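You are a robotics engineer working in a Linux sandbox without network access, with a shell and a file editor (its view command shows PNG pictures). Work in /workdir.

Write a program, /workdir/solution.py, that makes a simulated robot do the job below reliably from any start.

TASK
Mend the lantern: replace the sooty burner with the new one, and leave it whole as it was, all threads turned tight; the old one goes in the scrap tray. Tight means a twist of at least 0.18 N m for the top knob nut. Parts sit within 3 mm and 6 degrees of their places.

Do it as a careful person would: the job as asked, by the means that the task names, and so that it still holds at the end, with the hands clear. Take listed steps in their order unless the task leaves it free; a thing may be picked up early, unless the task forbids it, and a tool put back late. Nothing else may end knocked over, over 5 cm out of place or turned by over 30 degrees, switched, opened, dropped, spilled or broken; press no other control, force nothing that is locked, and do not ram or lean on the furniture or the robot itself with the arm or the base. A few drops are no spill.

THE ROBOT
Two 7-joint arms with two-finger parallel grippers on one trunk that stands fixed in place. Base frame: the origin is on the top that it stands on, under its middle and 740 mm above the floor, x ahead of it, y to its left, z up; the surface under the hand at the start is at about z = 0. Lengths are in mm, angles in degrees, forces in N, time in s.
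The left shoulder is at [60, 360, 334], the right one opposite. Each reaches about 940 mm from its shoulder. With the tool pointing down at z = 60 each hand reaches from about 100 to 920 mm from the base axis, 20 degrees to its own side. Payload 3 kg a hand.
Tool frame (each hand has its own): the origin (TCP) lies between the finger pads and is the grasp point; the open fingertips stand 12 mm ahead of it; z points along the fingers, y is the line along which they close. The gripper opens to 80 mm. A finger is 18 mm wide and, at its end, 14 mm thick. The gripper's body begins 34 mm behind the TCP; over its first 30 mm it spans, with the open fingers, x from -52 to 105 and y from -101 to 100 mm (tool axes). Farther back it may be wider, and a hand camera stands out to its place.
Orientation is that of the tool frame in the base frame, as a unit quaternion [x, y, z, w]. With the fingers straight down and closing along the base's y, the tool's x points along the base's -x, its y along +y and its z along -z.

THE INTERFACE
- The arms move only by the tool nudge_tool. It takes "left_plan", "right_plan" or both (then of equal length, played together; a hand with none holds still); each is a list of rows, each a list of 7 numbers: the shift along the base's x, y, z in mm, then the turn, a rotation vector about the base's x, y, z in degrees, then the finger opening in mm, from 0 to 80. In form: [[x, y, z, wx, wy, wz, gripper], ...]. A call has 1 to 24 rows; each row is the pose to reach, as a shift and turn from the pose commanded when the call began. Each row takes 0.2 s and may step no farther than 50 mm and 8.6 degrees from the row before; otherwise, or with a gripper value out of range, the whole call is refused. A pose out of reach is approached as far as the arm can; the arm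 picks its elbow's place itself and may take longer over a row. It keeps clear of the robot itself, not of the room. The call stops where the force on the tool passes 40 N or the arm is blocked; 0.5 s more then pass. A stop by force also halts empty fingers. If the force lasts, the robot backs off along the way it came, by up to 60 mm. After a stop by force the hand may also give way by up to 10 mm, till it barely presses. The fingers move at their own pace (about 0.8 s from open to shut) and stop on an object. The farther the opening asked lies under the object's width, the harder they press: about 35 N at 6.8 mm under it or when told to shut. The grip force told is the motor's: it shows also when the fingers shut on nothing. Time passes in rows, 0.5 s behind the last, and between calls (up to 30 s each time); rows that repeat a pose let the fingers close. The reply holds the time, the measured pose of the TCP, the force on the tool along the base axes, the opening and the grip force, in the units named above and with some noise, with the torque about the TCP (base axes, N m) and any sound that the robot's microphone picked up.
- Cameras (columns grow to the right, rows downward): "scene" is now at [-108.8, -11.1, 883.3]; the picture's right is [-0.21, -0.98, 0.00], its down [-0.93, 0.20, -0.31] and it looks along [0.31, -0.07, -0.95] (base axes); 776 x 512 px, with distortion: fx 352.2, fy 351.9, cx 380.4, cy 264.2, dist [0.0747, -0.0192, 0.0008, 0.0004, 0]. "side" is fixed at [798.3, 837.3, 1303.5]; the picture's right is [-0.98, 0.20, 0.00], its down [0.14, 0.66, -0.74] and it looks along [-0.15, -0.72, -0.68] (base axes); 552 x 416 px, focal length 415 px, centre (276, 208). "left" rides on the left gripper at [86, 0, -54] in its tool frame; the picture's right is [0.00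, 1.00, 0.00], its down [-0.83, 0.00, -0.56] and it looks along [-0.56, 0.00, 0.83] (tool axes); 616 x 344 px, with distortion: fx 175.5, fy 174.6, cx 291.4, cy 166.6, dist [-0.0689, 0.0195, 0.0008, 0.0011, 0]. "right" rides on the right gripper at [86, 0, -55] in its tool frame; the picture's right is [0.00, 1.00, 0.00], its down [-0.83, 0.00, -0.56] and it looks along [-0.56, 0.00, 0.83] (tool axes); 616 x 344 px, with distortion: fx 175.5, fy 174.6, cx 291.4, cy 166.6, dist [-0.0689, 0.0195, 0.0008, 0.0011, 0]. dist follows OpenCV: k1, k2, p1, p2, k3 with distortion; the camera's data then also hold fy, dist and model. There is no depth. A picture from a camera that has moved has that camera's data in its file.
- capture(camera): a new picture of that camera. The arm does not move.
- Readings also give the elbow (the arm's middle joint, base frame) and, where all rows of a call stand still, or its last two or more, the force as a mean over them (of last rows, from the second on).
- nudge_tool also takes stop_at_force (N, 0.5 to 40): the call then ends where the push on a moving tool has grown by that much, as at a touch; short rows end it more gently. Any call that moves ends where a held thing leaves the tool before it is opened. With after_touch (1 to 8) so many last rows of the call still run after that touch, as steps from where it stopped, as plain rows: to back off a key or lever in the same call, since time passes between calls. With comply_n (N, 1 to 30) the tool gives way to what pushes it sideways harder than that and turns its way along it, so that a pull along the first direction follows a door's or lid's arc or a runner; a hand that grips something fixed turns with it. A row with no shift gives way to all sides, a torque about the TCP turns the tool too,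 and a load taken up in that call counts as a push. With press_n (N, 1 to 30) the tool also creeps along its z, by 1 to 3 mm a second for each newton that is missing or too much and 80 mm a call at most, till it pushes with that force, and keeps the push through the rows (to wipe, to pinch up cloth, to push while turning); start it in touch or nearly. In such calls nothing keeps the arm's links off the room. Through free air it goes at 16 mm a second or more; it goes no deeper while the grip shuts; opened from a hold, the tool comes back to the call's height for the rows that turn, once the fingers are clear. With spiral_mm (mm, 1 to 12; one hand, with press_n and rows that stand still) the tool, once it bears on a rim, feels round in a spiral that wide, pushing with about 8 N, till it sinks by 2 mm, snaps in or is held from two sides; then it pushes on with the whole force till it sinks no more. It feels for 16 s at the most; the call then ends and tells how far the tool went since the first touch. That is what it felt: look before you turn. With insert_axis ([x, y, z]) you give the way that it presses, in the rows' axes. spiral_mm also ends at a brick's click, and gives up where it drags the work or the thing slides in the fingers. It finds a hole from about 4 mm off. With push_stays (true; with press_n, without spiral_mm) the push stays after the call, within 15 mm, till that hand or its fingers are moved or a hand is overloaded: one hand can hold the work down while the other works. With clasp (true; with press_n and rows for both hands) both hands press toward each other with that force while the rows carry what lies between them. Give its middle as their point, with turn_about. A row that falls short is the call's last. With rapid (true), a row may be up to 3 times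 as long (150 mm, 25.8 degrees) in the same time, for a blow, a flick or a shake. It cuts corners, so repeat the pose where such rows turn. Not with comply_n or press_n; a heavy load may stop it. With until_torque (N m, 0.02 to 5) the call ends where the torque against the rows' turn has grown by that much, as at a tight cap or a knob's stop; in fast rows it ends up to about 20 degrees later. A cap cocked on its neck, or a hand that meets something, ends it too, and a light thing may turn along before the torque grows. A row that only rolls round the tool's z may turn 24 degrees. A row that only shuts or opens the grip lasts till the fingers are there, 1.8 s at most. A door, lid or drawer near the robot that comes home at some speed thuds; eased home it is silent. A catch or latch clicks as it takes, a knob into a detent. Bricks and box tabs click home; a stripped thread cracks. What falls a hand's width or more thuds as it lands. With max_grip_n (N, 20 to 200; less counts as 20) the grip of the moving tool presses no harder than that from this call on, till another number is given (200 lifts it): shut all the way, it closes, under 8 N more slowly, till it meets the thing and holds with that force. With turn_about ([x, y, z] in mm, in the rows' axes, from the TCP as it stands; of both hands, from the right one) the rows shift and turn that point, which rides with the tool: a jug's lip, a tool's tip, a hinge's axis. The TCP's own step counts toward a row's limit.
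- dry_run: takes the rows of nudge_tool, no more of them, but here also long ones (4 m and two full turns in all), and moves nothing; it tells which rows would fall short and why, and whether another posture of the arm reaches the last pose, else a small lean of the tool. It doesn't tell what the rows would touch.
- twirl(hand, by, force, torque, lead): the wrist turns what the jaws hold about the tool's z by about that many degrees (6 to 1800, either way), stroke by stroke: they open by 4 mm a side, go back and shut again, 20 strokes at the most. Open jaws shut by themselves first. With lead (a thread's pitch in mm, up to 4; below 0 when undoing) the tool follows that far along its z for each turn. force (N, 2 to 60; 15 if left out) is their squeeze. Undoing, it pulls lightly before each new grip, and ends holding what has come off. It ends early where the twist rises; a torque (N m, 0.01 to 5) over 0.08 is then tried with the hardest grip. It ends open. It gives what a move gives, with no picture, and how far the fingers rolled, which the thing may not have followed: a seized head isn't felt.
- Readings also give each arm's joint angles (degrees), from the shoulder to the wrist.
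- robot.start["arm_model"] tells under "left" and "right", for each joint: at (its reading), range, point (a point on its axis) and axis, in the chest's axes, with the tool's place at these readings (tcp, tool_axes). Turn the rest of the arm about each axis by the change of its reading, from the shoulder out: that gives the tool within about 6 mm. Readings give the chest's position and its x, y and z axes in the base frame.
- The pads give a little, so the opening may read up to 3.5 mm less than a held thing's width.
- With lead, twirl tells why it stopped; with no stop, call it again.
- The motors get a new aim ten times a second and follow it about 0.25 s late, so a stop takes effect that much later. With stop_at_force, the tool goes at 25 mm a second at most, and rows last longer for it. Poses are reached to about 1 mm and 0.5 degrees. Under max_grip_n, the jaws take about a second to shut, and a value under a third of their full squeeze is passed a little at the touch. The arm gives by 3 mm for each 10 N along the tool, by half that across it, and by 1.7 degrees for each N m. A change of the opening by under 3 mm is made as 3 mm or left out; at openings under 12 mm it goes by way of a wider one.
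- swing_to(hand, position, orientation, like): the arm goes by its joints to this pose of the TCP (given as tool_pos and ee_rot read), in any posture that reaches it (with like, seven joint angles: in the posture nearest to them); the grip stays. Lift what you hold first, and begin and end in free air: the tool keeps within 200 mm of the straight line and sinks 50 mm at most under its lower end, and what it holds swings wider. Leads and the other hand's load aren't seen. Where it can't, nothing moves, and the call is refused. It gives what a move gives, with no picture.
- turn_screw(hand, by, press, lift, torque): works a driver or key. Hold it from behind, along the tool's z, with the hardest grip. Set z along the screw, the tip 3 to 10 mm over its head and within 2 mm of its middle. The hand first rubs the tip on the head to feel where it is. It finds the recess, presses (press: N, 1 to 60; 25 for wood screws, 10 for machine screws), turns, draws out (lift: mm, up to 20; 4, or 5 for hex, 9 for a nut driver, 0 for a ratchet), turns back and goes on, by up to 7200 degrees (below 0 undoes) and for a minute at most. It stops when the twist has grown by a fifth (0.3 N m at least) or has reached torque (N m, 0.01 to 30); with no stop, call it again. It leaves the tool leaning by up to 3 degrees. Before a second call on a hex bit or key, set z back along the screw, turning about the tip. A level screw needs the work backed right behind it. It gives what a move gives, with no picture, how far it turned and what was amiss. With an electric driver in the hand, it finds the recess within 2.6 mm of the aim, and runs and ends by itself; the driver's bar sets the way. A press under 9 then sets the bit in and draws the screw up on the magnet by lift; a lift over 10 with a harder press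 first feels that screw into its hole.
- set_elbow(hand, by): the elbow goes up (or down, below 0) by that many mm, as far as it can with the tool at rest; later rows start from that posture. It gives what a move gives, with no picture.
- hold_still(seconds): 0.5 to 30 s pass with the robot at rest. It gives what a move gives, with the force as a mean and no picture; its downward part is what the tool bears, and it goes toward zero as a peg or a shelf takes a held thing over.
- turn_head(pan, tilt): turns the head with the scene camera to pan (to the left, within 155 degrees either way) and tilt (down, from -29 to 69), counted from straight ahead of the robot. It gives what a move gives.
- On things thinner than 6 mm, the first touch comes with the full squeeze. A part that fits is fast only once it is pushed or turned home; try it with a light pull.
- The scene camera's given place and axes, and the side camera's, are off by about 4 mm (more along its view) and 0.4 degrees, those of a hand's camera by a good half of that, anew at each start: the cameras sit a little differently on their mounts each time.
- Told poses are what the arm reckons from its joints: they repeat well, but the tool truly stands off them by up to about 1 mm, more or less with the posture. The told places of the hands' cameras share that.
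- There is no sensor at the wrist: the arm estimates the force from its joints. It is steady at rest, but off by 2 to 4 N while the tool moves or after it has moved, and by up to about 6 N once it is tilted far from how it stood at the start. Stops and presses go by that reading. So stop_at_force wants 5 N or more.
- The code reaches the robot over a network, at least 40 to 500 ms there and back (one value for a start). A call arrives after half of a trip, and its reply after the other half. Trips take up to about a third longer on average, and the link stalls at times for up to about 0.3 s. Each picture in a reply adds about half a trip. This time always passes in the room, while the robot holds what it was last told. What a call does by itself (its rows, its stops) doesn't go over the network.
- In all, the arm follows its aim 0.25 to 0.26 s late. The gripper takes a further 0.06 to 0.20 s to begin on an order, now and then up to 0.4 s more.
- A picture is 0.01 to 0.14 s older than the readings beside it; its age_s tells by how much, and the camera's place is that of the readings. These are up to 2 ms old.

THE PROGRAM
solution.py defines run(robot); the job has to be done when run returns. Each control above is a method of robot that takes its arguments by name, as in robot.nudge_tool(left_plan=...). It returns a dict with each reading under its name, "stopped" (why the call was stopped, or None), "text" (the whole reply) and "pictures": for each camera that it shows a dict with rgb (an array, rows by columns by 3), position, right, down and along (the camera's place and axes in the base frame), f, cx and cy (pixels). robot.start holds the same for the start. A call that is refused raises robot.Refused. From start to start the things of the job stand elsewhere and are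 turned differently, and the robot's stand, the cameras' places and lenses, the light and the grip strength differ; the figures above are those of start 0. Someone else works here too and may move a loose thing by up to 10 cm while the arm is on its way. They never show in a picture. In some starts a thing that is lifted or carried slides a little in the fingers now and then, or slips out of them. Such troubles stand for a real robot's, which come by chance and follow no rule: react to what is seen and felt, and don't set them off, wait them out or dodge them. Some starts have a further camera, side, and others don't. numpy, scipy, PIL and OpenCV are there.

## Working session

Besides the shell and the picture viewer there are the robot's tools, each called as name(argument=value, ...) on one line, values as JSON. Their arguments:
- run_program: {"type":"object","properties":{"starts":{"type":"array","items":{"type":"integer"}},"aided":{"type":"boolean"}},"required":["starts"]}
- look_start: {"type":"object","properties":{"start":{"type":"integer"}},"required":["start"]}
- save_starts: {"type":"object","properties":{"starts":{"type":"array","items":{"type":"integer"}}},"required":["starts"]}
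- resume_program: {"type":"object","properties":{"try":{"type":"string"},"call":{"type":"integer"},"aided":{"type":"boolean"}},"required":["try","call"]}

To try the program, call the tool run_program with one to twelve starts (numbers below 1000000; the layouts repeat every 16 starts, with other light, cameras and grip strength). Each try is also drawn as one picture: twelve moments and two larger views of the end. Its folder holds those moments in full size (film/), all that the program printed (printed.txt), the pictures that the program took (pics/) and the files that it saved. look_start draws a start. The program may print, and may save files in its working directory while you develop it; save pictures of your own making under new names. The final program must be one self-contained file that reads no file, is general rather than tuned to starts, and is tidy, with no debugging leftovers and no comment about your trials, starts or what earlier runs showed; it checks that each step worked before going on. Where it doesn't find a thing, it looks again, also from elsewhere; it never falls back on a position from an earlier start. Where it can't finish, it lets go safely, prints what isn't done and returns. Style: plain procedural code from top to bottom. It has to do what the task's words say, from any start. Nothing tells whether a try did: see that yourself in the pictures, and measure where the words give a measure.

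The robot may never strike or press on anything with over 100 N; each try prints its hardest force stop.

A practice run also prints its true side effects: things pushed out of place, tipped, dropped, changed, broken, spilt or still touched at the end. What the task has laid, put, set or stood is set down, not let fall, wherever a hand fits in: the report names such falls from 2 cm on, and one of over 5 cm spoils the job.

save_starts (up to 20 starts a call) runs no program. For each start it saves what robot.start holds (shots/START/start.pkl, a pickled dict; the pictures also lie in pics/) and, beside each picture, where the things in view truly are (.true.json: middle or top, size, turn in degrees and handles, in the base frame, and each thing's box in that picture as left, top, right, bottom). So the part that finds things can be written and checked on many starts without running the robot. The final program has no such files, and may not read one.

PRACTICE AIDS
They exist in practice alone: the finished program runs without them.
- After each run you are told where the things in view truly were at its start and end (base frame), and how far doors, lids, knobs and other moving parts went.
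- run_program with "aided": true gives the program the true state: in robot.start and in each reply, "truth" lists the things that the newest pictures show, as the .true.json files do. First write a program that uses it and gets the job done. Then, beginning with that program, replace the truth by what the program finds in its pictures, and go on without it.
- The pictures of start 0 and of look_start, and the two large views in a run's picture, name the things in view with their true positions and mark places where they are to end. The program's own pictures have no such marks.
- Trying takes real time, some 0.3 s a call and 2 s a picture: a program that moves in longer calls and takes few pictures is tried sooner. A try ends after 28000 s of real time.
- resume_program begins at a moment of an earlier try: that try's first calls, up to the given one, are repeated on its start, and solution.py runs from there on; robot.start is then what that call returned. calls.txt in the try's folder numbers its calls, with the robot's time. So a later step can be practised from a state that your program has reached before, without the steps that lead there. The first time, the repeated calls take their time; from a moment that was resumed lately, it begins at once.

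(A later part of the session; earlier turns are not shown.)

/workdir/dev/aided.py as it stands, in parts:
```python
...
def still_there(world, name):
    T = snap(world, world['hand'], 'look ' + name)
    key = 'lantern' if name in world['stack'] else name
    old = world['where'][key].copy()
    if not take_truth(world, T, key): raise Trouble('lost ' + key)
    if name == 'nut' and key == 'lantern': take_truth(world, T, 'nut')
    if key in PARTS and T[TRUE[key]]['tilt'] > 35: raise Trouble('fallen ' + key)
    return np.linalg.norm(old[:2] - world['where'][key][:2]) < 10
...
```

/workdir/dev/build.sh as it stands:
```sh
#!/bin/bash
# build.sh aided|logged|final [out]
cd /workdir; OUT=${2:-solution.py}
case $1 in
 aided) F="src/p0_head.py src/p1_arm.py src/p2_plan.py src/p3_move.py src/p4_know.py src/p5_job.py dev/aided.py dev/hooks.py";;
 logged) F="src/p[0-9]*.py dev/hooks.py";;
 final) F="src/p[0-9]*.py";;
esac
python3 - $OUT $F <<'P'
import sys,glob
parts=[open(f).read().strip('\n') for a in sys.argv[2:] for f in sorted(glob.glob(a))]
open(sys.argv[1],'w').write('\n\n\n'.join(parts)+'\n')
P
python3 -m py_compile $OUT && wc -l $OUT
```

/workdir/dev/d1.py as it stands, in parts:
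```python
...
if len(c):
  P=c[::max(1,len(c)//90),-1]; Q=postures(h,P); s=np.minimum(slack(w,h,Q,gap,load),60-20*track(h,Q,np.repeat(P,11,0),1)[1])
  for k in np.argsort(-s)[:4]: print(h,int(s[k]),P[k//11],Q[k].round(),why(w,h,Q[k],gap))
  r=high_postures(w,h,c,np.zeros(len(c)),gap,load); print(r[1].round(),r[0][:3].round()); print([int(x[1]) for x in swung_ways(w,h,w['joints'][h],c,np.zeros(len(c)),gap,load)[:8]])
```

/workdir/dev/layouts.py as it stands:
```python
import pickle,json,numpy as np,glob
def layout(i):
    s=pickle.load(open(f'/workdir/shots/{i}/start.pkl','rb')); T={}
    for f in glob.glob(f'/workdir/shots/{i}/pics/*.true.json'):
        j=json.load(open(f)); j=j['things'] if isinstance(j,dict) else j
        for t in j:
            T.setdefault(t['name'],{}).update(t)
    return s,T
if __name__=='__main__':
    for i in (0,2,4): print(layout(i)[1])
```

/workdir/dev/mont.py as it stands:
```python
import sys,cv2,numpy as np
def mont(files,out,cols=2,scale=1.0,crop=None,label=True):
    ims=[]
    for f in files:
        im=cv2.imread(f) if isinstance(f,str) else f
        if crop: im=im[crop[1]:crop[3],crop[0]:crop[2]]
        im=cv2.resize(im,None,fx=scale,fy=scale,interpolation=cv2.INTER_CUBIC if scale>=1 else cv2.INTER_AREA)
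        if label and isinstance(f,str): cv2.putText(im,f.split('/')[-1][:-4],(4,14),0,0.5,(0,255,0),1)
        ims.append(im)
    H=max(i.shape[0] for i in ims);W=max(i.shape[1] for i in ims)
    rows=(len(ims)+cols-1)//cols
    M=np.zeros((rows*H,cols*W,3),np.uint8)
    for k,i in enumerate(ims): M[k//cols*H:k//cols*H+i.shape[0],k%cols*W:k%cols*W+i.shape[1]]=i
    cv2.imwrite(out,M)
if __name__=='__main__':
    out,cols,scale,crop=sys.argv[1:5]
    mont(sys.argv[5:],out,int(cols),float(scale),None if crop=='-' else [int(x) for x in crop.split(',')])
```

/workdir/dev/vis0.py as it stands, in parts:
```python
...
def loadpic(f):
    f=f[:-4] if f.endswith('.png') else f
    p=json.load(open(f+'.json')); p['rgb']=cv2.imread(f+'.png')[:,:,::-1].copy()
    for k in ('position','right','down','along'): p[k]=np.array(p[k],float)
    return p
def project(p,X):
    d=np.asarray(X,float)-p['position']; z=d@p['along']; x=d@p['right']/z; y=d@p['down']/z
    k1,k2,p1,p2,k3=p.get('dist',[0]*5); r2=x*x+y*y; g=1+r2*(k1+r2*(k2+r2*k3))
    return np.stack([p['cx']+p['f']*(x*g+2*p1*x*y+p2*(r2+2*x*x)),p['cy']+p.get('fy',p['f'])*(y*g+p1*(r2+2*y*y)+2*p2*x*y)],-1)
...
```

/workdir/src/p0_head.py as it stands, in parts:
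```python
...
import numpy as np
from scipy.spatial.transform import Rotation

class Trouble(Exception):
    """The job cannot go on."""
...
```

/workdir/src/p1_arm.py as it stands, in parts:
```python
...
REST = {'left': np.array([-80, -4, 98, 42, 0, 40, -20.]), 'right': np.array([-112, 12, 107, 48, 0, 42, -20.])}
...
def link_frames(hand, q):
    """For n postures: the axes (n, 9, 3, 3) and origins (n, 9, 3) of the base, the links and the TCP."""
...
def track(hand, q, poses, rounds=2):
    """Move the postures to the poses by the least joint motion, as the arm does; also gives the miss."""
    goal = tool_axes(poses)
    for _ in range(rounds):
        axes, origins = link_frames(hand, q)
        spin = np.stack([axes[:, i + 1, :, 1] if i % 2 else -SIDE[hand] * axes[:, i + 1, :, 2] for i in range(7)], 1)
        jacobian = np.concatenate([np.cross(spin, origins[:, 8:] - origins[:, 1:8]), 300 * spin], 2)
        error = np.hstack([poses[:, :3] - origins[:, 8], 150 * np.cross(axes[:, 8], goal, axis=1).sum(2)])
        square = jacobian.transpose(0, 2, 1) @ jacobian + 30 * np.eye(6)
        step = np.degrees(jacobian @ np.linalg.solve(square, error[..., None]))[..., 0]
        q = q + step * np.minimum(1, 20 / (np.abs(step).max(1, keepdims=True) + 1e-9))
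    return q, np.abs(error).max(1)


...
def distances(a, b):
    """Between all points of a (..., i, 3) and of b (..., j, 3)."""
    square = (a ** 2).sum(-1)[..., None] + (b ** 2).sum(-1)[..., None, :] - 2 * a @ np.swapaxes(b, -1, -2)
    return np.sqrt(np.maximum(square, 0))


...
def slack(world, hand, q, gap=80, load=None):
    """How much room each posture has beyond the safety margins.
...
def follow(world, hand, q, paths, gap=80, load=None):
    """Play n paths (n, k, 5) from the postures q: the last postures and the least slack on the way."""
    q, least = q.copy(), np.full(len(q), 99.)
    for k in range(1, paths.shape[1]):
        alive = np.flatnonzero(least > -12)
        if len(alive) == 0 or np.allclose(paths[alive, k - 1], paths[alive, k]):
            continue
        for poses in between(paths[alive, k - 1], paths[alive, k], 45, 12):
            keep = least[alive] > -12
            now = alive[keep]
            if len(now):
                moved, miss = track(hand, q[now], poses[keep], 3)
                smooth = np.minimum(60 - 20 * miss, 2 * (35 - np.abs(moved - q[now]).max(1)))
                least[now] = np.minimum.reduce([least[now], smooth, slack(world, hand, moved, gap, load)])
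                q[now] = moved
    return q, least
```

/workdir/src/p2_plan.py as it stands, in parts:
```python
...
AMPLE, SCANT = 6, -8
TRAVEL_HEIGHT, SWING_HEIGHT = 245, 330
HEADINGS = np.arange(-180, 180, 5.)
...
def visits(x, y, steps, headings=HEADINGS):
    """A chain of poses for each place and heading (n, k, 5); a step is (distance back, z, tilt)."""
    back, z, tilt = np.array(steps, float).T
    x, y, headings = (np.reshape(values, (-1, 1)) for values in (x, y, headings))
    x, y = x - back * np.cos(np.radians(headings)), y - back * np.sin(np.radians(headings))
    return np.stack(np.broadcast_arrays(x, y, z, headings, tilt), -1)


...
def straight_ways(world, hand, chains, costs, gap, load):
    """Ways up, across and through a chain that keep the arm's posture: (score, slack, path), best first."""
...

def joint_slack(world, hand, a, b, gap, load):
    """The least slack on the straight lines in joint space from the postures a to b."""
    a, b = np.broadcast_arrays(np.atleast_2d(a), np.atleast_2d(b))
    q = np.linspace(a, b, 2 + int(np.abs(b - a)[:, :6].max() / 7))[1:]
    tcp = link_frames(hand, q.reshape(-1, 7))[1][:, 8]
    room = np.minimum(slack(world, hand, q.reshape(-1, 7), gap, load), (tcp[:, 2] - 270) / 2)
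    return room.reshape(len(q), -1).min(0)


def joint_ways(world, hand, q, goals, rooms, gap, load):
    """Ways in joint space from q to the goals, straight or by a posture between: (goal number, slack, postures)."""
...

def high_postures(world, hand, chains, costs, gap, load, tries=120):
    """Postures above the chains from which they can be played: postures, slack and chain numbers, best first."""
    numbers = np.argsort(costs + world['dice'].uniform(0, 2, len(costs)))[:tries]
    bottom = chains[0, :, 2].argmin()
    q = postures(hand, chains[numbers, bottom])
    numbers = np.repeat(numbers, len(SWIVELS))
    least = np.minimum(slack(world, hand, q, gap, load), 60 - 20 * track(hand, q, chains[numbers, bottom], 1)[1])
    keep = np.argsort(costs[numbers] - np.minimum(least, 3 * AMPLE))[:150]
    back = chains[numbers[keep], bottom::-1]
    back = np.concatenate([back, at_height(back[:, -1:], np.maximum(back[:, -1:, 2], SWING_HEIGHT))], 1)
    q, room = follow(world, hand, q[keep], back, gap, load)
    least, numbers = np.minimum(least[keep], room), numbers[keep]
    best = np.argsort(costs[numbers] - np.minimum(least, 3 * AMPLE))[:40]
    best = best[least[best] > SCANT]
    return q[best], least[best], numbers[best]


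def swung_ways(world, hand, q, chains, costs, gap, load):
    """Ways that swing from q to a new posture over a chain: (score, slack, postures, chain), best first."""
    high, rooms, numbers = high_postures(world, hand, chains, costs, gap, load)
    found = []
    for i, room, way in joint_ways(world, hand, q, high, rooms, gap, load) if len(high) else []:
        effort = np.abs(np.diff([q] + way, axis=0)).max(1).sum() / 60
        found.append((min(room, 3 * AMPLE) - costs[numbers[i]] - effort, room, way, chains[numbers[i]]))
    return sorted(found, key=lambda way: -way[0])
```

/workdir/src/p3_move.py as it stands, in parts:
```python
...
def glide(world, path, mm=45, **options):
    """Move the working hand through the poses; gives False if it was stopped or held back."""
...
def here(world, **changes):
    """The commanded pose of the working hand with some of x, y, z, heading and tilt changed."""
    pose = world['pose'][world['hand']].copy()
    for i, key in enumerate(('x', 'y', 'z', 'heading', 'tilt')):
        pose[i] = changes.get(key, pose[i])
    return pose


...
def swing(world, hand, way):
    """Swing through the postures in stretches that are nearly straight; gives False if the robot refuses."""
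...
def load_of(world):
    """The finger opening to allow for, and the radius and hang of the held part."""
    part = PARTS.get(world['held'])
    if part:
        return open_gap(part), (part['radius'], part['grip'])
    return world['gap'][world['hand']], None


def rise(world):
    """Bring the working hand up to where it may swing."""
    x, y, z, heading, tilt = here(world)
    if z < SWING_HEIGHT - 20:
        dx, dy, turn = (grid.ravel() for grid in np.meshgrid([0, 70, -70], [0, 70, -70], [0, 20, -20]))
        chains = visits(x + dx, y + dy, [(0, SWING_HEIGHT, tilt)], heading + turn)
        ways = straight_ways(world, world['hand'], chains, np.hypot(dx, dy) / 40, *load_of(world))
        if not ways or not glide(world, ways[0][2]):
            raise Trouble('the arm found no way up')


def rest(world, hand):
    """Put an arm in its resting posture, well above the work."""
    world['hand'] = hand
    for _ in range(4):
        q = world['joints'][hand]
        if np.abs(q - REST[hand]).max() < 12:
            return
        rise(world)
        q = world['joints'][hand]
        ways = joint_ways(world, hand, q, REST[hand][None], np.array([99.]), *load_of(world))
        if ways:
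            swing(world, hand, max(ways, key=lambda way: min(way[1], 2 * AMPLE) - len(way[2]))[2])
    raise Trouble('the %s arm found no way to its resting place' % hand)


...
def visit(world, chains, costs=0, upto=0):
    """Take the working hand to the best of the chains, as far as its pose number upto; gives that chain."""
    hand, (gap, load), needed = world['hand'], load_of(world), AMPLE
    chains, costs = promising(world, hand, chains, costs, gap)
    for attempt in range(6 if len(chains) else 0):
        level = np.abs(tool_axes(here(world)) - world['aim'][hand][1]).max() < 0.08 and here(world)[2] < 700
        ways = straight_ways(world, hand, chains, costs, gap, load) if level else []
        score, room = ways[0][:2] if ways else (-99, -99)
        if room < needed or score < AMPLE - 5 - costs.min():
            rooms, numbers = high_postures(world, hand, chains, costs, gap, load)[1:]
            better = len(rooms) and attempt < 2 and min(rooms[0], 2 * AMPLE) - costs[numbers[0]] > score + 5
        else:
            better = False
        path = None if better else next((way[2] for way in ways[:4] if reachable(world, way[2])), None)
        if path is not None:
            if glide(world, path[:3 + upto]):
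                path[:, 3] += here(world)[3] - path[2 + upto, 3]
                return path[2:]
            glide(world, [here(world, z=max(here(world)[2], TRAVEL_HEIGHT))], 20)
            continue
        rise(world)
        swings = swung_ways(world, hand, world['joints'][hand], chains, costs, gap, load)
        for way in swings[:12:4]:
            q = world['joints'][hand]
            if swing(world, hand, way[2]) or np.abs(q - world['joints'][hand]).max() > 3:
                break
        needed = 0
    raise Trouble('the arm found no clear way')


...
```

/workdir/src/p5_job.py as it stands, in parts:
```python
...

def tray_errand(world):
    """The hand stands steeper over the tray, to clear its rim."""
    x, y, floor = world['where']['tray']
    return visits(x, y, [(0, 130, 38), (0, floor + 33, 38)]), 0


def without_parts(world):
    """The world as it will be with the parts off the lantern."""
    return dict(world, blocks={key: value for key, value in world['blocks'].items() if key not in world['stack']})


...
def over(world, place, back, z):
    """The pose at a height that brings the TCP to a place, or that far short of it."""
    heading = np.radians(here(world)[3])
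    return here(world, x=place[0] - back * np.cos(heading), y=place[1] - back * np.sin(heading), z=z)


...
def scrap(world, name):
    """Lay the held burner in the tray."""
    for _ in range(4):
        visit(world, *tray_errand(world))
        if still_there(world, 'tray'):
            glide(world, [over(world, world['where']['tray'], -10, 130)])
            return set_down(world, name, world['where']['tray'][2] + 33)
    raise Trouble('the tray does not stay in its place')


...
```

```bash
cd /workdir; cat > dev/ed.py <<'E'
def sub(f,a,b,n=1):
    f='/workdir/'+f; s=open(f).read(); assert s.count(a)>=1,(f,a); open(f,'w').write(s.replace(a,b,n))
def cut(f,a,b,new):
    """replace from the start of a up to the start of b (None: the end)"""
    f='/workdir/'+f; s=open(f).read(); i=s.index(a); j=s.index(b,i+1) if b else len(s); open(f,'w').write(s[:i]+new+s[j:])
E
cd dev; python3 - <<'E'
from ed import *
sub('src/p0_head.py',"from scipy.spatial","from scipy.sparse.csgraph import dijkstra\nfrom scipy.spatial")
sub('src/p1_arm.py','''    """Move the postures to the poses by the least joint motion, as the arm does; also gives the miss."""''','''    """Move the postures to the poses by the least joint motion, as the arm does.

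    Also gives a slack that is small where the arm falls short or comes near a singular posture.
    """''')
sub('src/p1_arm.py',"    return q, np.abs(error).max(1)\n","    return q, np.minimum(60 - 20 * np.abs(error).max(1), np.sqrt(np.linalg.eigvalsh(square)[:, 0]) / 2 - 24)\n")
sub('src/p1_arm.py',"""                moved, miss = track(hand, q[now], poses[keep], 3)
                smooth = np.minimum(60 - 20 * miss, 2 * (35 - np.abs(moved - q[now]).max(1)))
                least[now] = np.minimum.reduce([least[now], smooth, slack(world, hand, moved, gap, load)])
""","""                moved, ease = track(hand, q[now], poses[keep], 3)
                smooth = 2 * (32 - np.abs(moved - q[now]).max(1))
                least[now] = np.minimum.reduce([least[now], ease, smooth, slack(world, hand, moved, gap, load)])
""")
sub('src/p2_plan.py',"60 - 20 * track(hand, q, chains[numbers, bottom], 1)[1])","track(hand, q, chains[numbers, bottom], 1)[1])")
cut('src/p2_plan.py','def joint_slack','def high_postures','''def swing_slack(world, hand, q, gap, load):
    """The slack of postures that a swing passes, where the TCP has to stay high."""
    heights = link_frames(hand, np.vstack([world['joints'][hand], q]))[1][:, 8, 2]
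    return np.minimum(slack(world, hand, q, gap, load), (heights[1:] - min(270, heights[0] - 25)) / 2)


def joint_way(world, hand, goals, prices, gap, load):
    """The postures on the cheapest clear way in joint space to one of the goals; none if there is no way."""
    dice, ends = world['dice'], np.vstack([world['joints'][hand], goals, REST[hand]])
    vias = ends[0] + (ends[dice.integers(len(ends), size=900)] - ends[0]) * dice.uniform(size=(900, 1))
    vias += dice.normal(0, [32, 28, 32, 28, 20, 20, 20], vias.shape)
    nodes = np.vstack([ends, vias[swing_slack(world, hand, vias, gap, load) > 4 * AMPLE][:120]])
    weights, checked = distances(nodes, nodes) / 70 + 1, set()
    for _ in range(500):
        totals, before = dijkstra(weights, indices=0, return_predecessors=True)
        way = [1 + np.argmin(totals[1:1 + len(goals)] + prices)]
        while way[0] > 0:
            way.insert(0, before[way[0]])
        if way[0] < 0:
            break
        if checked >= set(zip(way, way[1:])):
            return nodes[way[1:]]
        for i, j in set(zip(way, way[1:])) - checked:
            q = np.linspace(nodes[i], nodes[j], 2 + int(np.abs(nodes[j] - nodes[i]).max() / 6))[1:]
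            rooms = swing_slack(world, hand, q, gap, load)
            enough = min(2 * AMPLE, rooms[-1], slack(world, hand, nodes[i][None], gap, load)[0])
            weights[i, j] += max(enough - rooms.min(), 0) * (1 + len(checked) < 200) if rooms.min() > min(0, enough - 2) else np.inf
            checked.add((i, j))
    return []


''')
cut('src/p2_plan.py','\n\ndef swung_ways',None,'')
sub('src/p3_move.py','''    if z < SWING_HEIGHT - 20:
        dx, dy, turn = (grid.ravel() for grid in np.meshgrid([0, 70, -70], [0, 70, -70], [0, 20, -20]))
        chains = visits(x + dx, y + dy, [(0, SWING_HEIGHT, tilt)], heading + turn)
        ways = straight_ways(world, world['hand'], chains, np.hypot(dx, dy) / 40, *load_of(world))
        if not ways or not glide(world, ways[0][2]):
            raise Trouble('the arm found no way up')
''','''    if z < SWING_HEIGHT - 20:
        dx, dy, turn = (grid.ravel() for grid in np.meshgrid([0, 70, -70], [0, 70, -70], [0, 20, -20]))
        chains = visits(x + dx, y + dy, [(0, SWING_HEIGHT, tilt)], heading + turn)
        ways = straight_ways(world, world['hand'], chains, np.hypot(dx, dy) / 40, *load_of(world))
        glide(world, ways[0][2] if ways and ways[0][1] > 0 else [here(world, z=max(z, TRAVEL_HEIGHT))])
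''')
sub('src/p3_move.py','''        q = world['joints'][hand]
        ways = joint_ways(world, hand, q, REST[hand][None], np.array([99.]), *load_of(world))
        if ways:
            swing(world, hand, max(ways, key=lambda way: min(way[1], 2 * AMPLE) - len(way[2]))[2])
''','''        swing(world, hand, joint_way(world, hand, REST[hand][None], 0, *load_of(world)))
''')
sub('src/p3_move.py','''        swings = swung_ways(world, hand, world['joints'][hand], chains, costs, gap, load)
        for way in swings[:12:4]:
            q = world['joints'][hand]
            if swing(world, hand, way[2]) or np.abs(q - world['joints'][hand]).max() > 3:
                break
''','''        high, rooms, numbers = high_postures(world, hand, chains, costs, gap, load)
        if len(high):
            prices = costs[numbers] - np.minimum(rooms, 3 * AMPLE)
            swing(world, hand, joint_way(world, hand, high, prices, gap, load))
''')
cut('src/p5_job.py','def tray_errand','def without_parts','''def tray_errand(world):
    """The hand stands steeper over the tray, to clear its rim."""
    x, y, floor = world['where']['tray']
    chains = np.vstack([visits(x + dx, y + dy, [(0, 130, tilt), (0, floor + 33, tilt)], HEADINGS[::2])
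                        for tilt in (38, 20) for dx, dy in ((0, 0), (8, 8), (8, -8))])
    return chains, (38 - chains[:, 0, 4]) / 4 + np.hypot(chains[:, 0, 0] - x, chains[:, 0, 1] - y) / 6


''')
sub('dev/d1.py','60-20*track','track'); cut('dev/d1.py','; print([int(x[1])',None,'\n')
E
cd ..; dev/build.sh aided dev/sol_mock.py; cd dev; export OMP_NUM_THREADS=1; time (python3 mock.py 0 0 1 2 3 4 5 6 7 & python3 mock.py 0 8 9 10 11 12 13 14 15; wait)
```

```text
1103 dev/sol_mock.py
0 t 760 calls 460 swings 36 rests 5 worst (1, 'q4:1', 305) cpu 29 [] 
8 t 667 calls 384 swings 36 rests 3 worst (-13, 'room4:-13', 211) cpu 39 [] 
1 t 643 calls 364 swings 33 rests 7 worst (-4, 'q4:-4', 186) cpu 26 [] 
9 t 610 calls 357 swings 29 rests 5 worst (-4, 'other5-2:-4', 318) cpu 25 [] 
2 t 712 calls 415 swings 39 rests 3 worst (-4, 'room4:-4', 351) cpu 30 [] 
10 t 863 calls 551 swings 26 rests 5 worst (-5, 'q4:-5', 279) cpu 25 [] 
3 t 617 calls 357 swings 33 rests 3 worst (-2, 'self8-2:-2', 21) cpu 28 [] 
11 t 568 calls 336 swings 13 rests 2 worst (-2, 'mast3z410r22:-2', 175) cpu 25 [] 
4 t 611 calls 345 swings 20 rests 3 worst (-4, 'q4:-4', 184) cpu 28 [] 
12 t 640 calls 364 swings 33 rests 5 worst (-3, 'shade5:-3', 77) cpu 27 [] 
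13 t 649 calls 364 swings 36 rests 6 worst (3, 'q4:3', 191) cpu 28 [] 
5 t 695 calls 376 swings 43 rests 7 worst (-3, 'other6-3:-3', 99) cpu 35 [] 
14 t 672 calls 376 swings 44 rests 5 worst (1, 'other8-2:1', 200) cpu 31 [] 
6 t 821 calls 545 swings 19 rests 3 worst (4, 'q4:4', 284) cpu 26 [] 
15 t 620 calls 354 swings 28 rests 3 worst (1, 'mast5z359r22:1', 238) cpu 29 [] 
7 t 635 calls 360 swings 33 rests 6 worst (-1, 'q4:-1', 197) cpu 32 [] 
real	3m55.243s
user	7m5.782s
sys	0m28.519s
```

```bash
cd /workdir/dev; python3 - <<'E'
from ed import *
sub('src/p2_plan.py','''            weights[i, j] += max(enough - rooms.min(), 0) * (1 + len(checked) < 200) if rooms.min() > min(0, enough - 2) else np.inf
''','''            if rooms.min() < min(0, enough - 2):
                weights[i, j] = np.inf
            elif len(checked) < 200:
                weights[i, j] += max(enough - rooms.min(), 0)
''')
sub('src/p5_job.py','''        visit(world, *tray_errand(world))
        if still_there(world, 'tray'):
            glide(world, [over(world, world['where']['tray'], -10, 130)])
''','''        aside = visit(world, *tray_errand(world))[0, :3] - world['where']['tray']
        if still_there(world, 'tray'):
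            glide(world, [over(world, world['where']['tray'] + aside, 0, 130)])
''')
E
cd ..; dev/build.sh aided
```

```text
1106 solution.py
```

run_program(starts=[1,4], aided=true)

```text
start 1: the program ran to its end; ended at 99 s after 50 calls; force stops 0; side effects: lp shade is still touched; picture: runs/021_start1/film.png
truly, at the start (base frame, mm): hire lantern tank middle [164.0, -171.0, 99.0], turned -125.0 degrees; burner middle [195.0, -345.0, 21.0], turned -171.0 degrees; lantern shade middle [165.0, -170.0, 175.0], turned -125.0 degrees; top knob nut middle [165.0, -170.0, 200.0], turned -125.0 degrees; sooty burner middle [165.0, -170.0, 87.0], turned -125.0 degrees; scrap tray top [229.0, 334.0, 4.0], turned -98.0 degrees; lantern leaflet middle [440.0, 58.0, 133.0], turned -82.0 degrees; teal t-shirt middle [621.0, -416.0, 37.0], its own corners (two of the hem, then the upper outer ends) [[542.0, -420.0, 6.0], [614.0, -412.0, 6.0], [670.0, -514.0, 6.0], [566.0, -339.0, 6.0]], the middle of its top edge [705.0, -438.0, 10.0], 21% lying open; washing basket middle [618.0, -425.0, 40.0], turned -90.0 degrees; spare part stand middle [230.0, -383.0, 11.0], turned -115.0 degrees
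truly, at the end (base frame, mm): hire lantern tank middle [164.0, -171.0, 99.0], turned -123.0 degrees; burner middle [221.0, -59.0, 12.0], turned -88.0 degrees; lantern shade middle [166.0, -170.0, 175.0], turned 160.0 degrees; top knob nut middle [165.0, -170.0, 202.0], turned -99.0 degrees; sooty burner middle [165.0, -170.0, 87.0], turned -123.0 degrees; scrap tray top [229.0, 334.0, 4.0], turned -98.0 degrees; spare part stand middle [230.0, -383.0, 11.0], turned -115.0 degrees; lantern leaflet middle [440.0, 58.0, 133.0], turned -82.0 degrees
le
> reserve globe
> rest right
  #28 t48 nudge r n7 [220.  -60.3 330.2] h-100 t57 g44.3 F[ 1  1 -2] Tz-0.19 q[ 34   1  35 121 -11 114 -10]  
      TRUTH scrap tray [229. 334.  15.] -> [229. 334.   4.] tilt None yaw -98.0
  #29 t50 swing r n0 [603.  -73.4 573.7] h-134 t-15 g44.3 F[-1  1 -2] Tz-0.24 q[-38   6  70  84  -5  78 -15]  
  #30 t53 swing r n0 [ 520.  -547.3 1072.6] h174 t-93 g44.3 F[ 0  1 -2] Tz-0.06 q[-109   13  106   47   -2   43  -19]  
> unscrew 87
  #31 t56 swing l n0 [555.2 -72.3 709.8] h95 t-35 g80.0 F[1 1 1] Tz-0.17 q[-42  16  96  80 -19  56 -43]  
  #32 t58 swing l n0 [ 165.  -171.2  330. ] h8 t-0 g80.0 F[3 1 0] Tz0.14 q[ -6  37  97 118 -39  72 -66]  
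  #34 t60 nudge l n2 [ 163.1 -170.7  245.3] h8 t0 g49.9 F[0 1 2] Tz0.04 q[  0  38  86 123 -44  62 -63]  
  #36 t61 nudge l n1 [ 163.7 -169.5  245.5] h8 t0 g49.9 F[3 2 2] Tz0.03 q[  0  38  86 123 -44  62 -63]  
  #37 t62 nudge l n1 [ 163.7 -169.8  234. ] h8 t0 g49.9 F[2 0 3] Tz0.14 q[  1  38  84 124 -45  61 -62]  
  #38 t64 nudge l n6 [ 164.  -169.7  206.1] h8 t0 g49.9 F[2 0 2] Tz0.21 q[  4  40  80 125 -48  59 -60] {'stop_at_force': 6} 
  #39 t66 nudge l n1 [ 164.1 -169.8  206.3] h8 t0 g28.2 F[ 2 -3  1] Tz0.19 q[  4  40  80 125 -48  58 -60]  
  #40 t68 nudge l n8 [ 164.1 -170.7  205.8] h58 t0 g28.2 F[ 3  2 21] Tz0.11 q[  7  30  74 126 -37  52 -18] {'press_n': 20} 
  #41 t71 nudge l n4 [ 165.3 -170.   201.9] h8 t0 g38.1 F[3 1 9] Tz0.14 q[  4  39  79 125 -48  58 -61]  
  #42 t74 nudge l n9 [ 163.7 -170.2  203.2] h-178 t0 g28.8 F[ 0 -1  9] Tz-0.03 q[ 26  14  53 128 -16  44  92]  
  #43 t78 nudge l n9 [ 164.2 -170.   202.2] h8 t0 g37.8 F[1 1 9] Tz-0.02 q[  5  38  79 125 -46  57 -62]  
  #44 t80 nudge l n9 [ 163.7 -170.5  202.6] h-178 t-0 g29.1 F[-1  0  8] Tz0.01 q[ 29  14  51 128 -16  44  92]  
  #45 t84 nudge l n9 [ 164.6 -169.8  201.9] h8 t-0 g38.1 F[ 1 -2  8] Tz0.03 q[  5  36  78 125 -44  55 -64]  
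  #46 t87 nudge l n9 [ 163.7 -169.8  202.8] h-178 t-0 g28.8 F[-1 -2  5] Tz0.05 q[ 31  13  49 128 -14  44  91]  
  #47 t90 nudge l n9 [ 165.4 -169.5  202. ] h8 t0 g37.8 F[ 3 -1  7] Tz0.10 q[  6  33  76 126 -41  53 -65]  
  #48 t93 nudge l n9 [ 163.5 -169.9  202.8] h-178 t-0 g28.5 F[-2 -1  7] Tz0.04 q[ 33  12  47 128 -13  44  91]  
  #49 t96 nudge l n9 [ 165.2 -169.   200.8] h8 t-0 g38.4 F[2 0 0] Tz0.07 q[  7  30  74 126 -38  52 -67]  
  #50 t99 nudge l n9 [ 164.6 -169.5  201. ] h-177 t0 g36.3 F[-2  0  2] Tz0.00 q[ 33  12  46 128 -12  43  90]  
Not done: Trouble('the fingers have lost the nut')
cpu 7

start 4: the program ran to its end; ended at 95 s after 48 calls; force stops 0; side effects: lp shade is still touched; picture: runs/021_start4/film.png
truly, at the start (base frame, mm): hire lantern tank middle [83.0, -134.0, 99.0], turned -77.0 degrees; burner middle [247.0, -391.0, 21.0], turned 113.0 degrees; lantern shade middle [83.0, -133.0, 175.0], turned -77.0 degrees; top knob nut middle [83.0, -133.0, 200.0], turned -77.0 degrees; scrap tray top [230.0, 352.0, 4.0], turned -126.0 degrees; lantern leaflet middle [345.0, -25.0, 133.0], turned -86.0 degrees; teal t-shirt middle [621.0, -416.0, 37.0], its own corners (two of the hem, then the upper outer ends) [[542.0, -420.0, 6.0], [614.0, -412.0, 6.0], [670.0, -514.0, 6.0], [566.0, -339.0, 6.0]], the middle of its top edge [705.0, -438.0, 10.0], 21% lying open; washing basket middle [618.0, -425.0, 40.0], turned -90.0 degrees
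truly, at the end (base frame, mm): hire lantern tank middle [83.0, -134.0, 99.0], turned -77.0 degrees; lantern shade middle [84.0, -133.0, 175.0], turned 129.0 degrees; top knob nut middle [83.0, -133.0, 201.0], turned -40.0 degrees; scrap tray top [230.0, 352.0, 4.0], turned -126.0 degrees; lantern leaflet middle [341.0, -25.0, 133.0], turned -86.0 degrees; spare part stand middle [239.0, -350.0, 11.0], turned -76.0 degrees
hing, up to 5 N', "stopped in row 8 (right hand): the force on the tool changed by as much as was asked; the commanded pose now lies on the row's line, as far along as t"]
      TRUTH lantern leaflet [345. -25. 133.] -> [341. -25. 133.] tilt 0 yaw -86.0
  #27 t48 nudge r n1 [560.  -60.8  22.6] h-100 t57 g43.7 F[-1  1  2] Tz0.31 q[ 30  64  17  71 -44 101 -21]  
  #28 t50 nudge r n3 [559.7 -61.1  81.9] h-100 t57 g43.7 F[-1  1  2] Tz0.00 q[ 30  56  18  75 -43 103 -22]  
> reserve mantle
> reserve globe
> rest right
  #30 t55 nudge r n7 [559.3 -60.5 330.7] h-100 t57 g43.7 F[ 0 -1  1] Tz-0.18 q[ 31  38  18  71 -42 122 -36]  
  #31 t58 swing r n0 [ 739.9 -324.1  641.9] h-141 t-23 g43.7 F[0 1 0] Tz-0.31 q[-39  24  61  59 -20  82 -28]  
  #32 t61 swing r n0 [ 519.7 -547.3 1072.9] h174 t-93 g43.7 F[ 0 -1  2] Tz0.10 q[-110   13  106   47   -2   43  -20]  
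> unscrew 87
  #33 t66 swing l n0 [543.6 -69.9 659. ] h82 t-29 g80.0 F[0 1 1] Tz-0.23 q[-39  28 102  83 -27  64 -47]  
  #34 t68 swing l n0 [  82.3 -134.2  330.1] h-22 t0 g80.0 F[-2  0  2] Tz-0.04 q[  0  60 108 124 -56  86 -74]  
  #36 t69 nudge l n2 [  83.5 -133.6  245. ] h-22 t0 g49.9 F[0 1 4] Tz-0.09 q[  1  62  98 130 -63  78 -72]  
  #38 t70 nudge l n1 [  83.7 -132.4  244.7] h-22 t0 g49.9 F[0 1 4] Tz-0.11 q[  1  62  98 130 -63  78 -72]  
  #39 t71 nudge l n1 [  83.7 -132.6  234.2] h-22 t0 g49.9 F[1 0 3] Tz-0.03 q[  1  62  97 131 -64  77 -72]  
  #40 t73 nudge l n6 [  83.  -132.8  205.9] h-22 t0 g49.9 F[0 1 2] Tz-0.08 q[  2  62  93 132 -66  74 -71] {'stop_at_force': 6} 
  #41 t75 nudge l n1 [  83.1 -133.   206. ] h-22 t-0 g27.8 F[-2 -2  2] Tz-0.11 q[  2  62  93 132 -66  74 -71]  
  #42 t78 nudge l n8 [  83.  -133.2  205.6] h28 t-0 g27.8 F[-2  6 20] Tz-0.07 q[  1  53  91 132 -60  66 -24] {'press_n': 20} 
  #43 t80 nudge l n4 [  83.5 -133.1  202.1] h-22 t1 g37.8 F[ 0 -1  7] Tz0.01 q[  2  60  92 132 -66  72 -71]  
  #44 t83 nudge l n9 [  82.4 -132.9  202.7] h152 t0 g28.8 F[-2  1  8] Tz-0.15 q[  2  28  86 135 -38  49  86]  
  #45 t86 nudge l n9 [  83.3 -132.8  202.4] h-22 t0 g37.8 F[-2  2  8] Tz-0.11 q[  2  61  93 132 -66  73 -71]  
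  #46 t89 nudge l n9 [  82.4 -133.2  202.6] h152 t0 g28.5 F[-4  2 10] Tz-0.03 q[  2  29  86 135 -38  49  86]  
  #47 t92 nudge l n9 [  83.3 -132.4  201.1] h-22 t1 g38.6 F[-1  1  5] Tz-0.04 q[  2  61  92 132 -67  73 -71]  
  #48 t95 nudge l n9 [  83.2 -132.7  200.9] h152 t0 g36.5 F[-2 -1  1] Tz-0.22 q[  2  29  86 135 -39  50  87]  
Not done: Trouble('the fingers have lost the nut')
cpu 9
```

```bash
cd /workdir; head -n 34 runs/021_start4/printed.txt | cut -c1-420; head -n 32 runs/021_start1/printed.txt | cut -c1-170; ls runs/021_start4 runs/021_start4/pics
```

```text
> rest right
  #2 t3 swing r n0 [ 746.3 -466.5  701.7] h-176 t-45 g80.0 F[-1  0 -1] Tz-0.03 q[-54  12  51  70   1  58 -11]  
  #3 t5 swing r n0 [ 519.5 -547.4 1072.3] h174 t-93 g80.0 F[ 2 -1  1] Tz-0.06 q[-111   13  107   48   -2   42  -19]  
> rest left
  #4 t8 swing l n0 [615.9  29.7 772. ] h157 t-50 g80.0 F[2 0 1] Tz-0.46 q[25  0  6 74  0 55 12]  
  #5 t12 swing l n0 [ 499.   161.8 1100.3] h165 t-98 g80.0 F[4 0 3] Tz-0.30 q[-80  -5  96  42   3  40 -21]  
  #7 t14 swing r n0 [ 701.4 -392.9  648.7] h-172 t-29 g80.0 F[-1  0  0] Tz0.02 q[-99 -13  87  83   8  65 -22]  
  #8 t16 swing r n0 [ 513.5 -430.2  407.9] h176 t12 g80.0 F[1 1 1] Tz-0.05 q[-85 -37  66 118  17  86 -23]  
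  #9 t18 swing r n0 [ 279.9 -400.1  330.2] h150 t25 g80.0 F[1 2 1] Tz0.08 q[-78 -69  48 152  32 111 -30]  
  #11 t19 nudge r n1 [ 280.1 -400.3  330.2] h150 t25 g80.0 F[2 1 2] Tz0.14 q[-78 -69  48 152  32 111 -29]  
> relay burner
  #14 t23 nudge r n11 [ 246.7 -391.    91.4] h120 t57 g57.9 F[2 2 1] Tz0.31 q[-126  -43  106  156   54   94  -20]  
  #16 t25 nudge r n2 [ 247.3 -391.4   55.6] h120 t57 g57.9 F[2 3 0] Tz0.42 q[-134  -47  116  154   59   92  -23]  
  #17 t26 nudge r n5 [ 247.1 -390.4   32. ] h120 t57 g57.9 F[2 1 2] Tz0.44 q[-137  -50  121  152   62   91  -25] {'stop_at_force': 6} 
  #18 t29 nudge r n1 [ 247.1 -390.3   32. ] h120 t57 g32.6 F[1 2 2] Tz0.40 q[-137  -50  121  152   62   91  -25]  
  #19 t30 nudge r n3 [ 247.  -390.8   72.1] h120 t57 g32.6 F[1 2 0] Tz0.24 q[-130  -44  112  155   56   93  -22]  
  #20 t36 nudge r n8 [ 247.2 -390.9  330.5] h140 t57 g32.6 F[ 1  3 -1] Tz0.26 q[-89 -49  57 146  22 126 -22]  
  #21 t38 swing r n0 [ 416.6 -333.6  444.9] h-149 t50 g32.6 F[1 1 1] Tz0.26 q[-33  -5  43 108 -11 125 -28]  
  #22 t41 swing r n0 [560.3 -59.3 329.9] h-100 t57 g32.6 F[0 2 0] Tz-0.04 q[ 29  39  22  70 -44 124 -34]  
  #24 t43 nudge r n7 [559.5 -59.8  83.2] h-100 t57 g32.6 F[0 2 2] Tz-0.10 q[ 29  56  18  75 -44 104 -22]  
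  #25 t44 nudge r n2 [559.4 -60.6  40.5] h-100 t57 g32.6 F[-2  1  1] Tz0.30 q[ 30  61  17  73 -44 102 -21]  
  #26 t47 nudge r n8 [560.1 -60.8  22.7] h-100 t57 g32.6 F[-1  1  3] Tz0.31 q[ 30  64  17  71 -44 101 -21] {'stop_at_force': 6} ['the right forearm leant on something, up to 5 N', "stopped in row 8 (right hand): the force on the tool changed by as much as was asked; the commanded pose now lies on the row's line, as far along as t"]
      TRUTH lantern leaflet [345. -25. 133.] -> [341. -25. 133.] tilt 0 yaw -86.0
  #27 t48 nudge r n1 [560.  -60.8  22.6] h-100 t57 g43.7 F[-1  1  2] Tz0.31 q[ 30  64  17  71 -44 101 -21]  
  #28 t50 nudge r n3 [559.7 -61.1  81.9] h-100 t57 g43.7 F[-1  1  2] Tz0.00 q[ 30  56  18  75 -43 103 -22]  
> reserve mantle
> reserve globe
> rest right
  #30 t55 nudge r n7 [559.3 -60.5 330.7] h-100 t57 g43.7 F[ 0 -1  1] Tz-0.18 q[ 31  38  18  71 -42 122 -36]  
  #31 t58 swing r n0 [ 739.9 -324.1  641.9] h-141 t-23 g43.7 F[0 1 0] Tz-0.31 q[-39  24  61  59 -20  82 -28]  
  #32 t61 swing r n0 [ 519.7 -547.3 1072.9] h174 t-93 g43.7 F[ 0 -1  2] Tz0.10 q[-110   13  106   47   -2   43  -20]  
> unscrew 87
  #33 t66 swing l n0 [543.6 -69.9 659. ] h82 t-29 g80.0 F[0 1 1] Tz-0.23 q[-39  28 102  83 -27  64 -47]  
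  #34 t68 swing l n0 [  82.3 -134.2  330.1] h-22 t0 g80.0 F[-2  0  2] Tz-0.04 q[  0  60 108 124 -56  86 -74]  
> rest right
  #2 t3 swing r n0 [ 687.  -495.   620.1] h-176 t-33 g80.0 F[ 1  0 -1] Tz-0.41 q[-64  -6  50  94  -1  53 -21]  
  #3 t5 swing r n0 [ 519.9 -547.4 1072.1] h174 t-94 g80.0 F[ 1 -2 -2] Tz0.20 q[-111   13  108   48   -2   42  -19]  
> rest left
  #4 t8 swing l n0 [617.   26.9 777.5] h157 t-51 g80.0 F[2 0 2] Tz0.01 q[-15   1  47  72  -1  55  13]  
  #5 t10 swing l n0 [ 497.8  161.3 1100.8] h165 t-98 g80.0 F[2 2 0] Tz-0.23 q[-80  -5  97  42   2  40 -21]  
  #7 t12 swing r n0 [ 702.6 -393.7  644.7] h-171 t-29 g80.0 F[-1  0  0] Tz-0.12 q[-99 -13  88  83   8  64 -22]  
  #8 t14 swing r n0 [ 513.7 -431.4  405.8] h176 t12 g80.0 F[0 0 0] Tz-0.23 q[-86 -37  67 118  17  86 -22]  
  #9 t16 swing r n0 [ 280.  -400.3  330.3] h150 t25 g80.0 F[ 0  1 -2] Tz-0.17 q[-78 -69  48 152  32 111 -30]  
  #11 t17 nudge r n1 [ 279.9 -400.1  330. ] h150 t25 g80.0 F[ 0  1 -2] Tz-0.14 q[-78 -69  48 152  32 111 -30]  
> relay burner
  #13 t21 swing r n0 [ 194.9 -345.   329.8] h180 t57 g80.0 F[-2  1 -1] Tz0.08 q[  1 -35   2 155   3 116   2]  
  #15 t23 nudge r n7 [ 195.1 -345.2   91.6] h-180 t57 g58.0 F[ 0  1 -1] Tz0.19 q[  1   6   3 164   2  68   1]  
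  #17 t24 nudge r n2 [ 194.5 -345.3   56. ] h-180 t57 g58.0 F[-1  0 -2] Tz-0.15 q[  1  14   2 163   2  60   1]  
  #18 t26 nudge r n5 [ 194.9 -345.3   32.1] h-180 t57 g58.0 F[ 0  0 -1] Tz-0.08 q[  1  20   2 161   2  56   1] {'stop_at_force': 6} 
  #19 t28 nudge r n1 [ 195.3 -345.1   32.8] h-180 t57 g31.3 F[0 0 0] Tz0.07 q[  0  19   2 161   2  56   1]  
  #20 t30 nudge r n3 [ 194.8 -345.1   72.1] h-180 t57 g31.3 F[-2  2 -1] Tz0.05 q[  0  10   3 164   2  63   1]  
  #22 t36 nudge r n21 [220.2 -59.6  82.5] h-100 t57 g31.3 F[-2  0 -2] Tz0.14 q[ 38  31  30 126 -22  86   6]  
      TRUTH scrap tray [229. 334.   4.] -> [229. 334.  15.] tilt 0 yaw -98.0
  #23 t37 nudge r n2 [220.1 -59.8  41.5] h-100 t57 g31.3 F[ 0  3 -2] Tz0.12 q[ 39  37  28 124 -24  83   8]  
      TRUTH scrap tray [229. 334.  15.] -> [229. 334.   4.] tilt None yaw -98.0
      TRUTH scrap tray [229. 334.   4.] -> [229. 334.  15.] tilt 0 yaw -98.0
  #24 t40 nudge r n8 [219.8 -59.4  23.7] h-100 t57 g31.3 F[-1  0  1] Tz0.07 q[ 40  40  27 123 -26  82   9] {'stop_at_force': 6} ["stopped in row 8 (right hand): the force
      TRUTH scrap tray [229. 334.  15.] -> [229. 334.   4.] tilt None yaw -98.0
      TRUTH scrap tray [229. 334.   4.] -> [229. 334.  15.] tilt 0 yaw -98.0
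  #25 t41 nudge r n1 [219.9 -60.4  23.7] h-100 t57 g44.3 F[-1  0  0] Tz-0.04 q[ 40  40  27 124 -26  81   9]  
      TRUTH scrap tray [229. 334.  15.] -> [229. 334.   4.] tilt None yaw -98.0
      TRUTH scrap tray [229. 334.   4.] -> [229. 334.  15.] tilt 0 yaw -98.0
  #26 t42 nudge r n3 [220.4 -60.1  81.7] h-100 t57 g44.3 F[-1 -1  0] Tz-0.13 q[ 38  31  30 126 -22  86   5]  
      TRUTH scrap tray [229. 334.  15.] -> [229. 334.   4.] tilt None yaw -98.0
      TRUTH scrap tray [229. 334.   4.] -> [229. 334.  15.] tilt 0 yaw -98.0
      TRUTH scrap tray [229. 334.  15.] -> [229. 334.   4.] tilt None yaw -98.0
runs/021_start4:
calls.txt
film
film.png
pics
printed.txt
shots.pkl
solution.py

runs/021_start4/pics:
000_left.json
000_left.png
000_right.json
000_right.png
000_scene.json
000_scene.png
000_side.json
000_side.png
001_scene.json
001_scene.png
008_scene.json
008_scene.png
015_right.json
015_right.png
019_right.json
019_right.png
037_right.json
037_right.png
048_left.json
048_left.png
```

View /workdir/runs/021_start4/film.png

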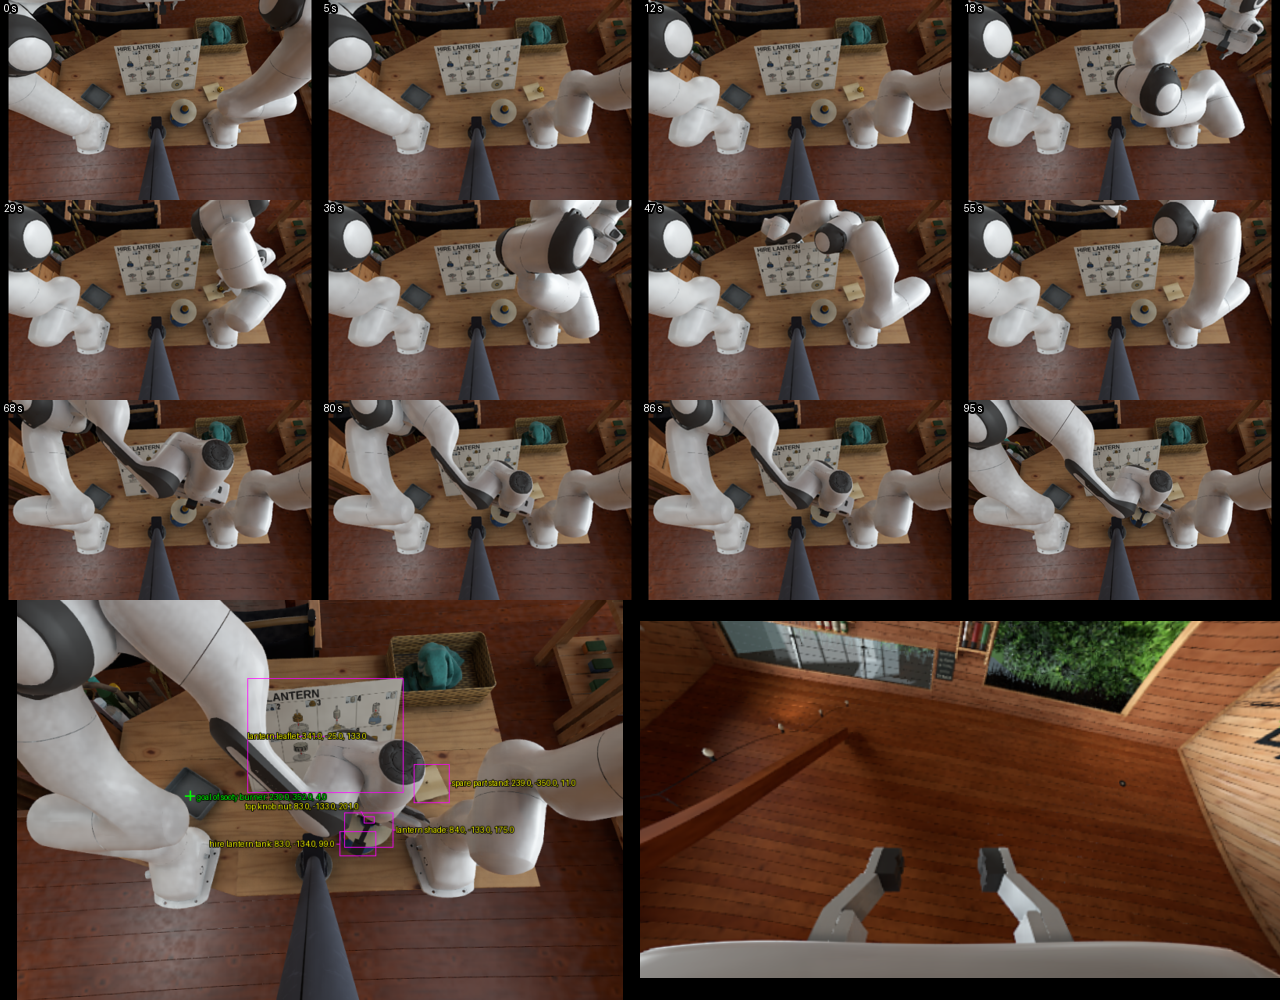

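```bash
cd /workdir/dev; cat > t13.py <<'E'
from vis0 import *
from layouts import layout
from mont import mont
import os
ims=[]
for i,cam in ((4,'side'),(4,'scene'),(0,'side'),(1,'side'),(9,'side'),(10,'side'),(3,'side'),(12,'side')):
    f=f'/workdir/shots/{i}/pics/000_{cam}'
    if not os.path.exists(f+'.png'): continue
    p=loadpic(f); F=layout(i)[1]['lantern leaflet']; a=np.radians(F['yaw']); u=np.array([np.cos(a),np.sin(a),0]); v=np.array([-u[1],u[0],0]); c=np.array([*F['centre'][:2],0])
    P=np.array([c+s*210*u+t*97*v+[0,0,z] for s in(-1,1) for t,z in((-1,0),(0,265),(1,0))]); m=project(p,P); o=(m.mean(0)-[90,80]).astype(int).clip(0); S=3
    im=cv2.resize(p['rgb'][o[1]:o[1]+160,o[0]:o[0]+180,::-1],None,fx=S,fy=S,interpolation=cv2.INTER_CUBIC)
    for k in range(6): cv2.circle(im,tuple(((m[k]-o+.5)*S).astype(int)),3,(0,255,0),-1)
    ims.append(im)
mont(ims[:6],'../pics/m.png',3)
E
python3 t13.py
```

```text
(no output)
```

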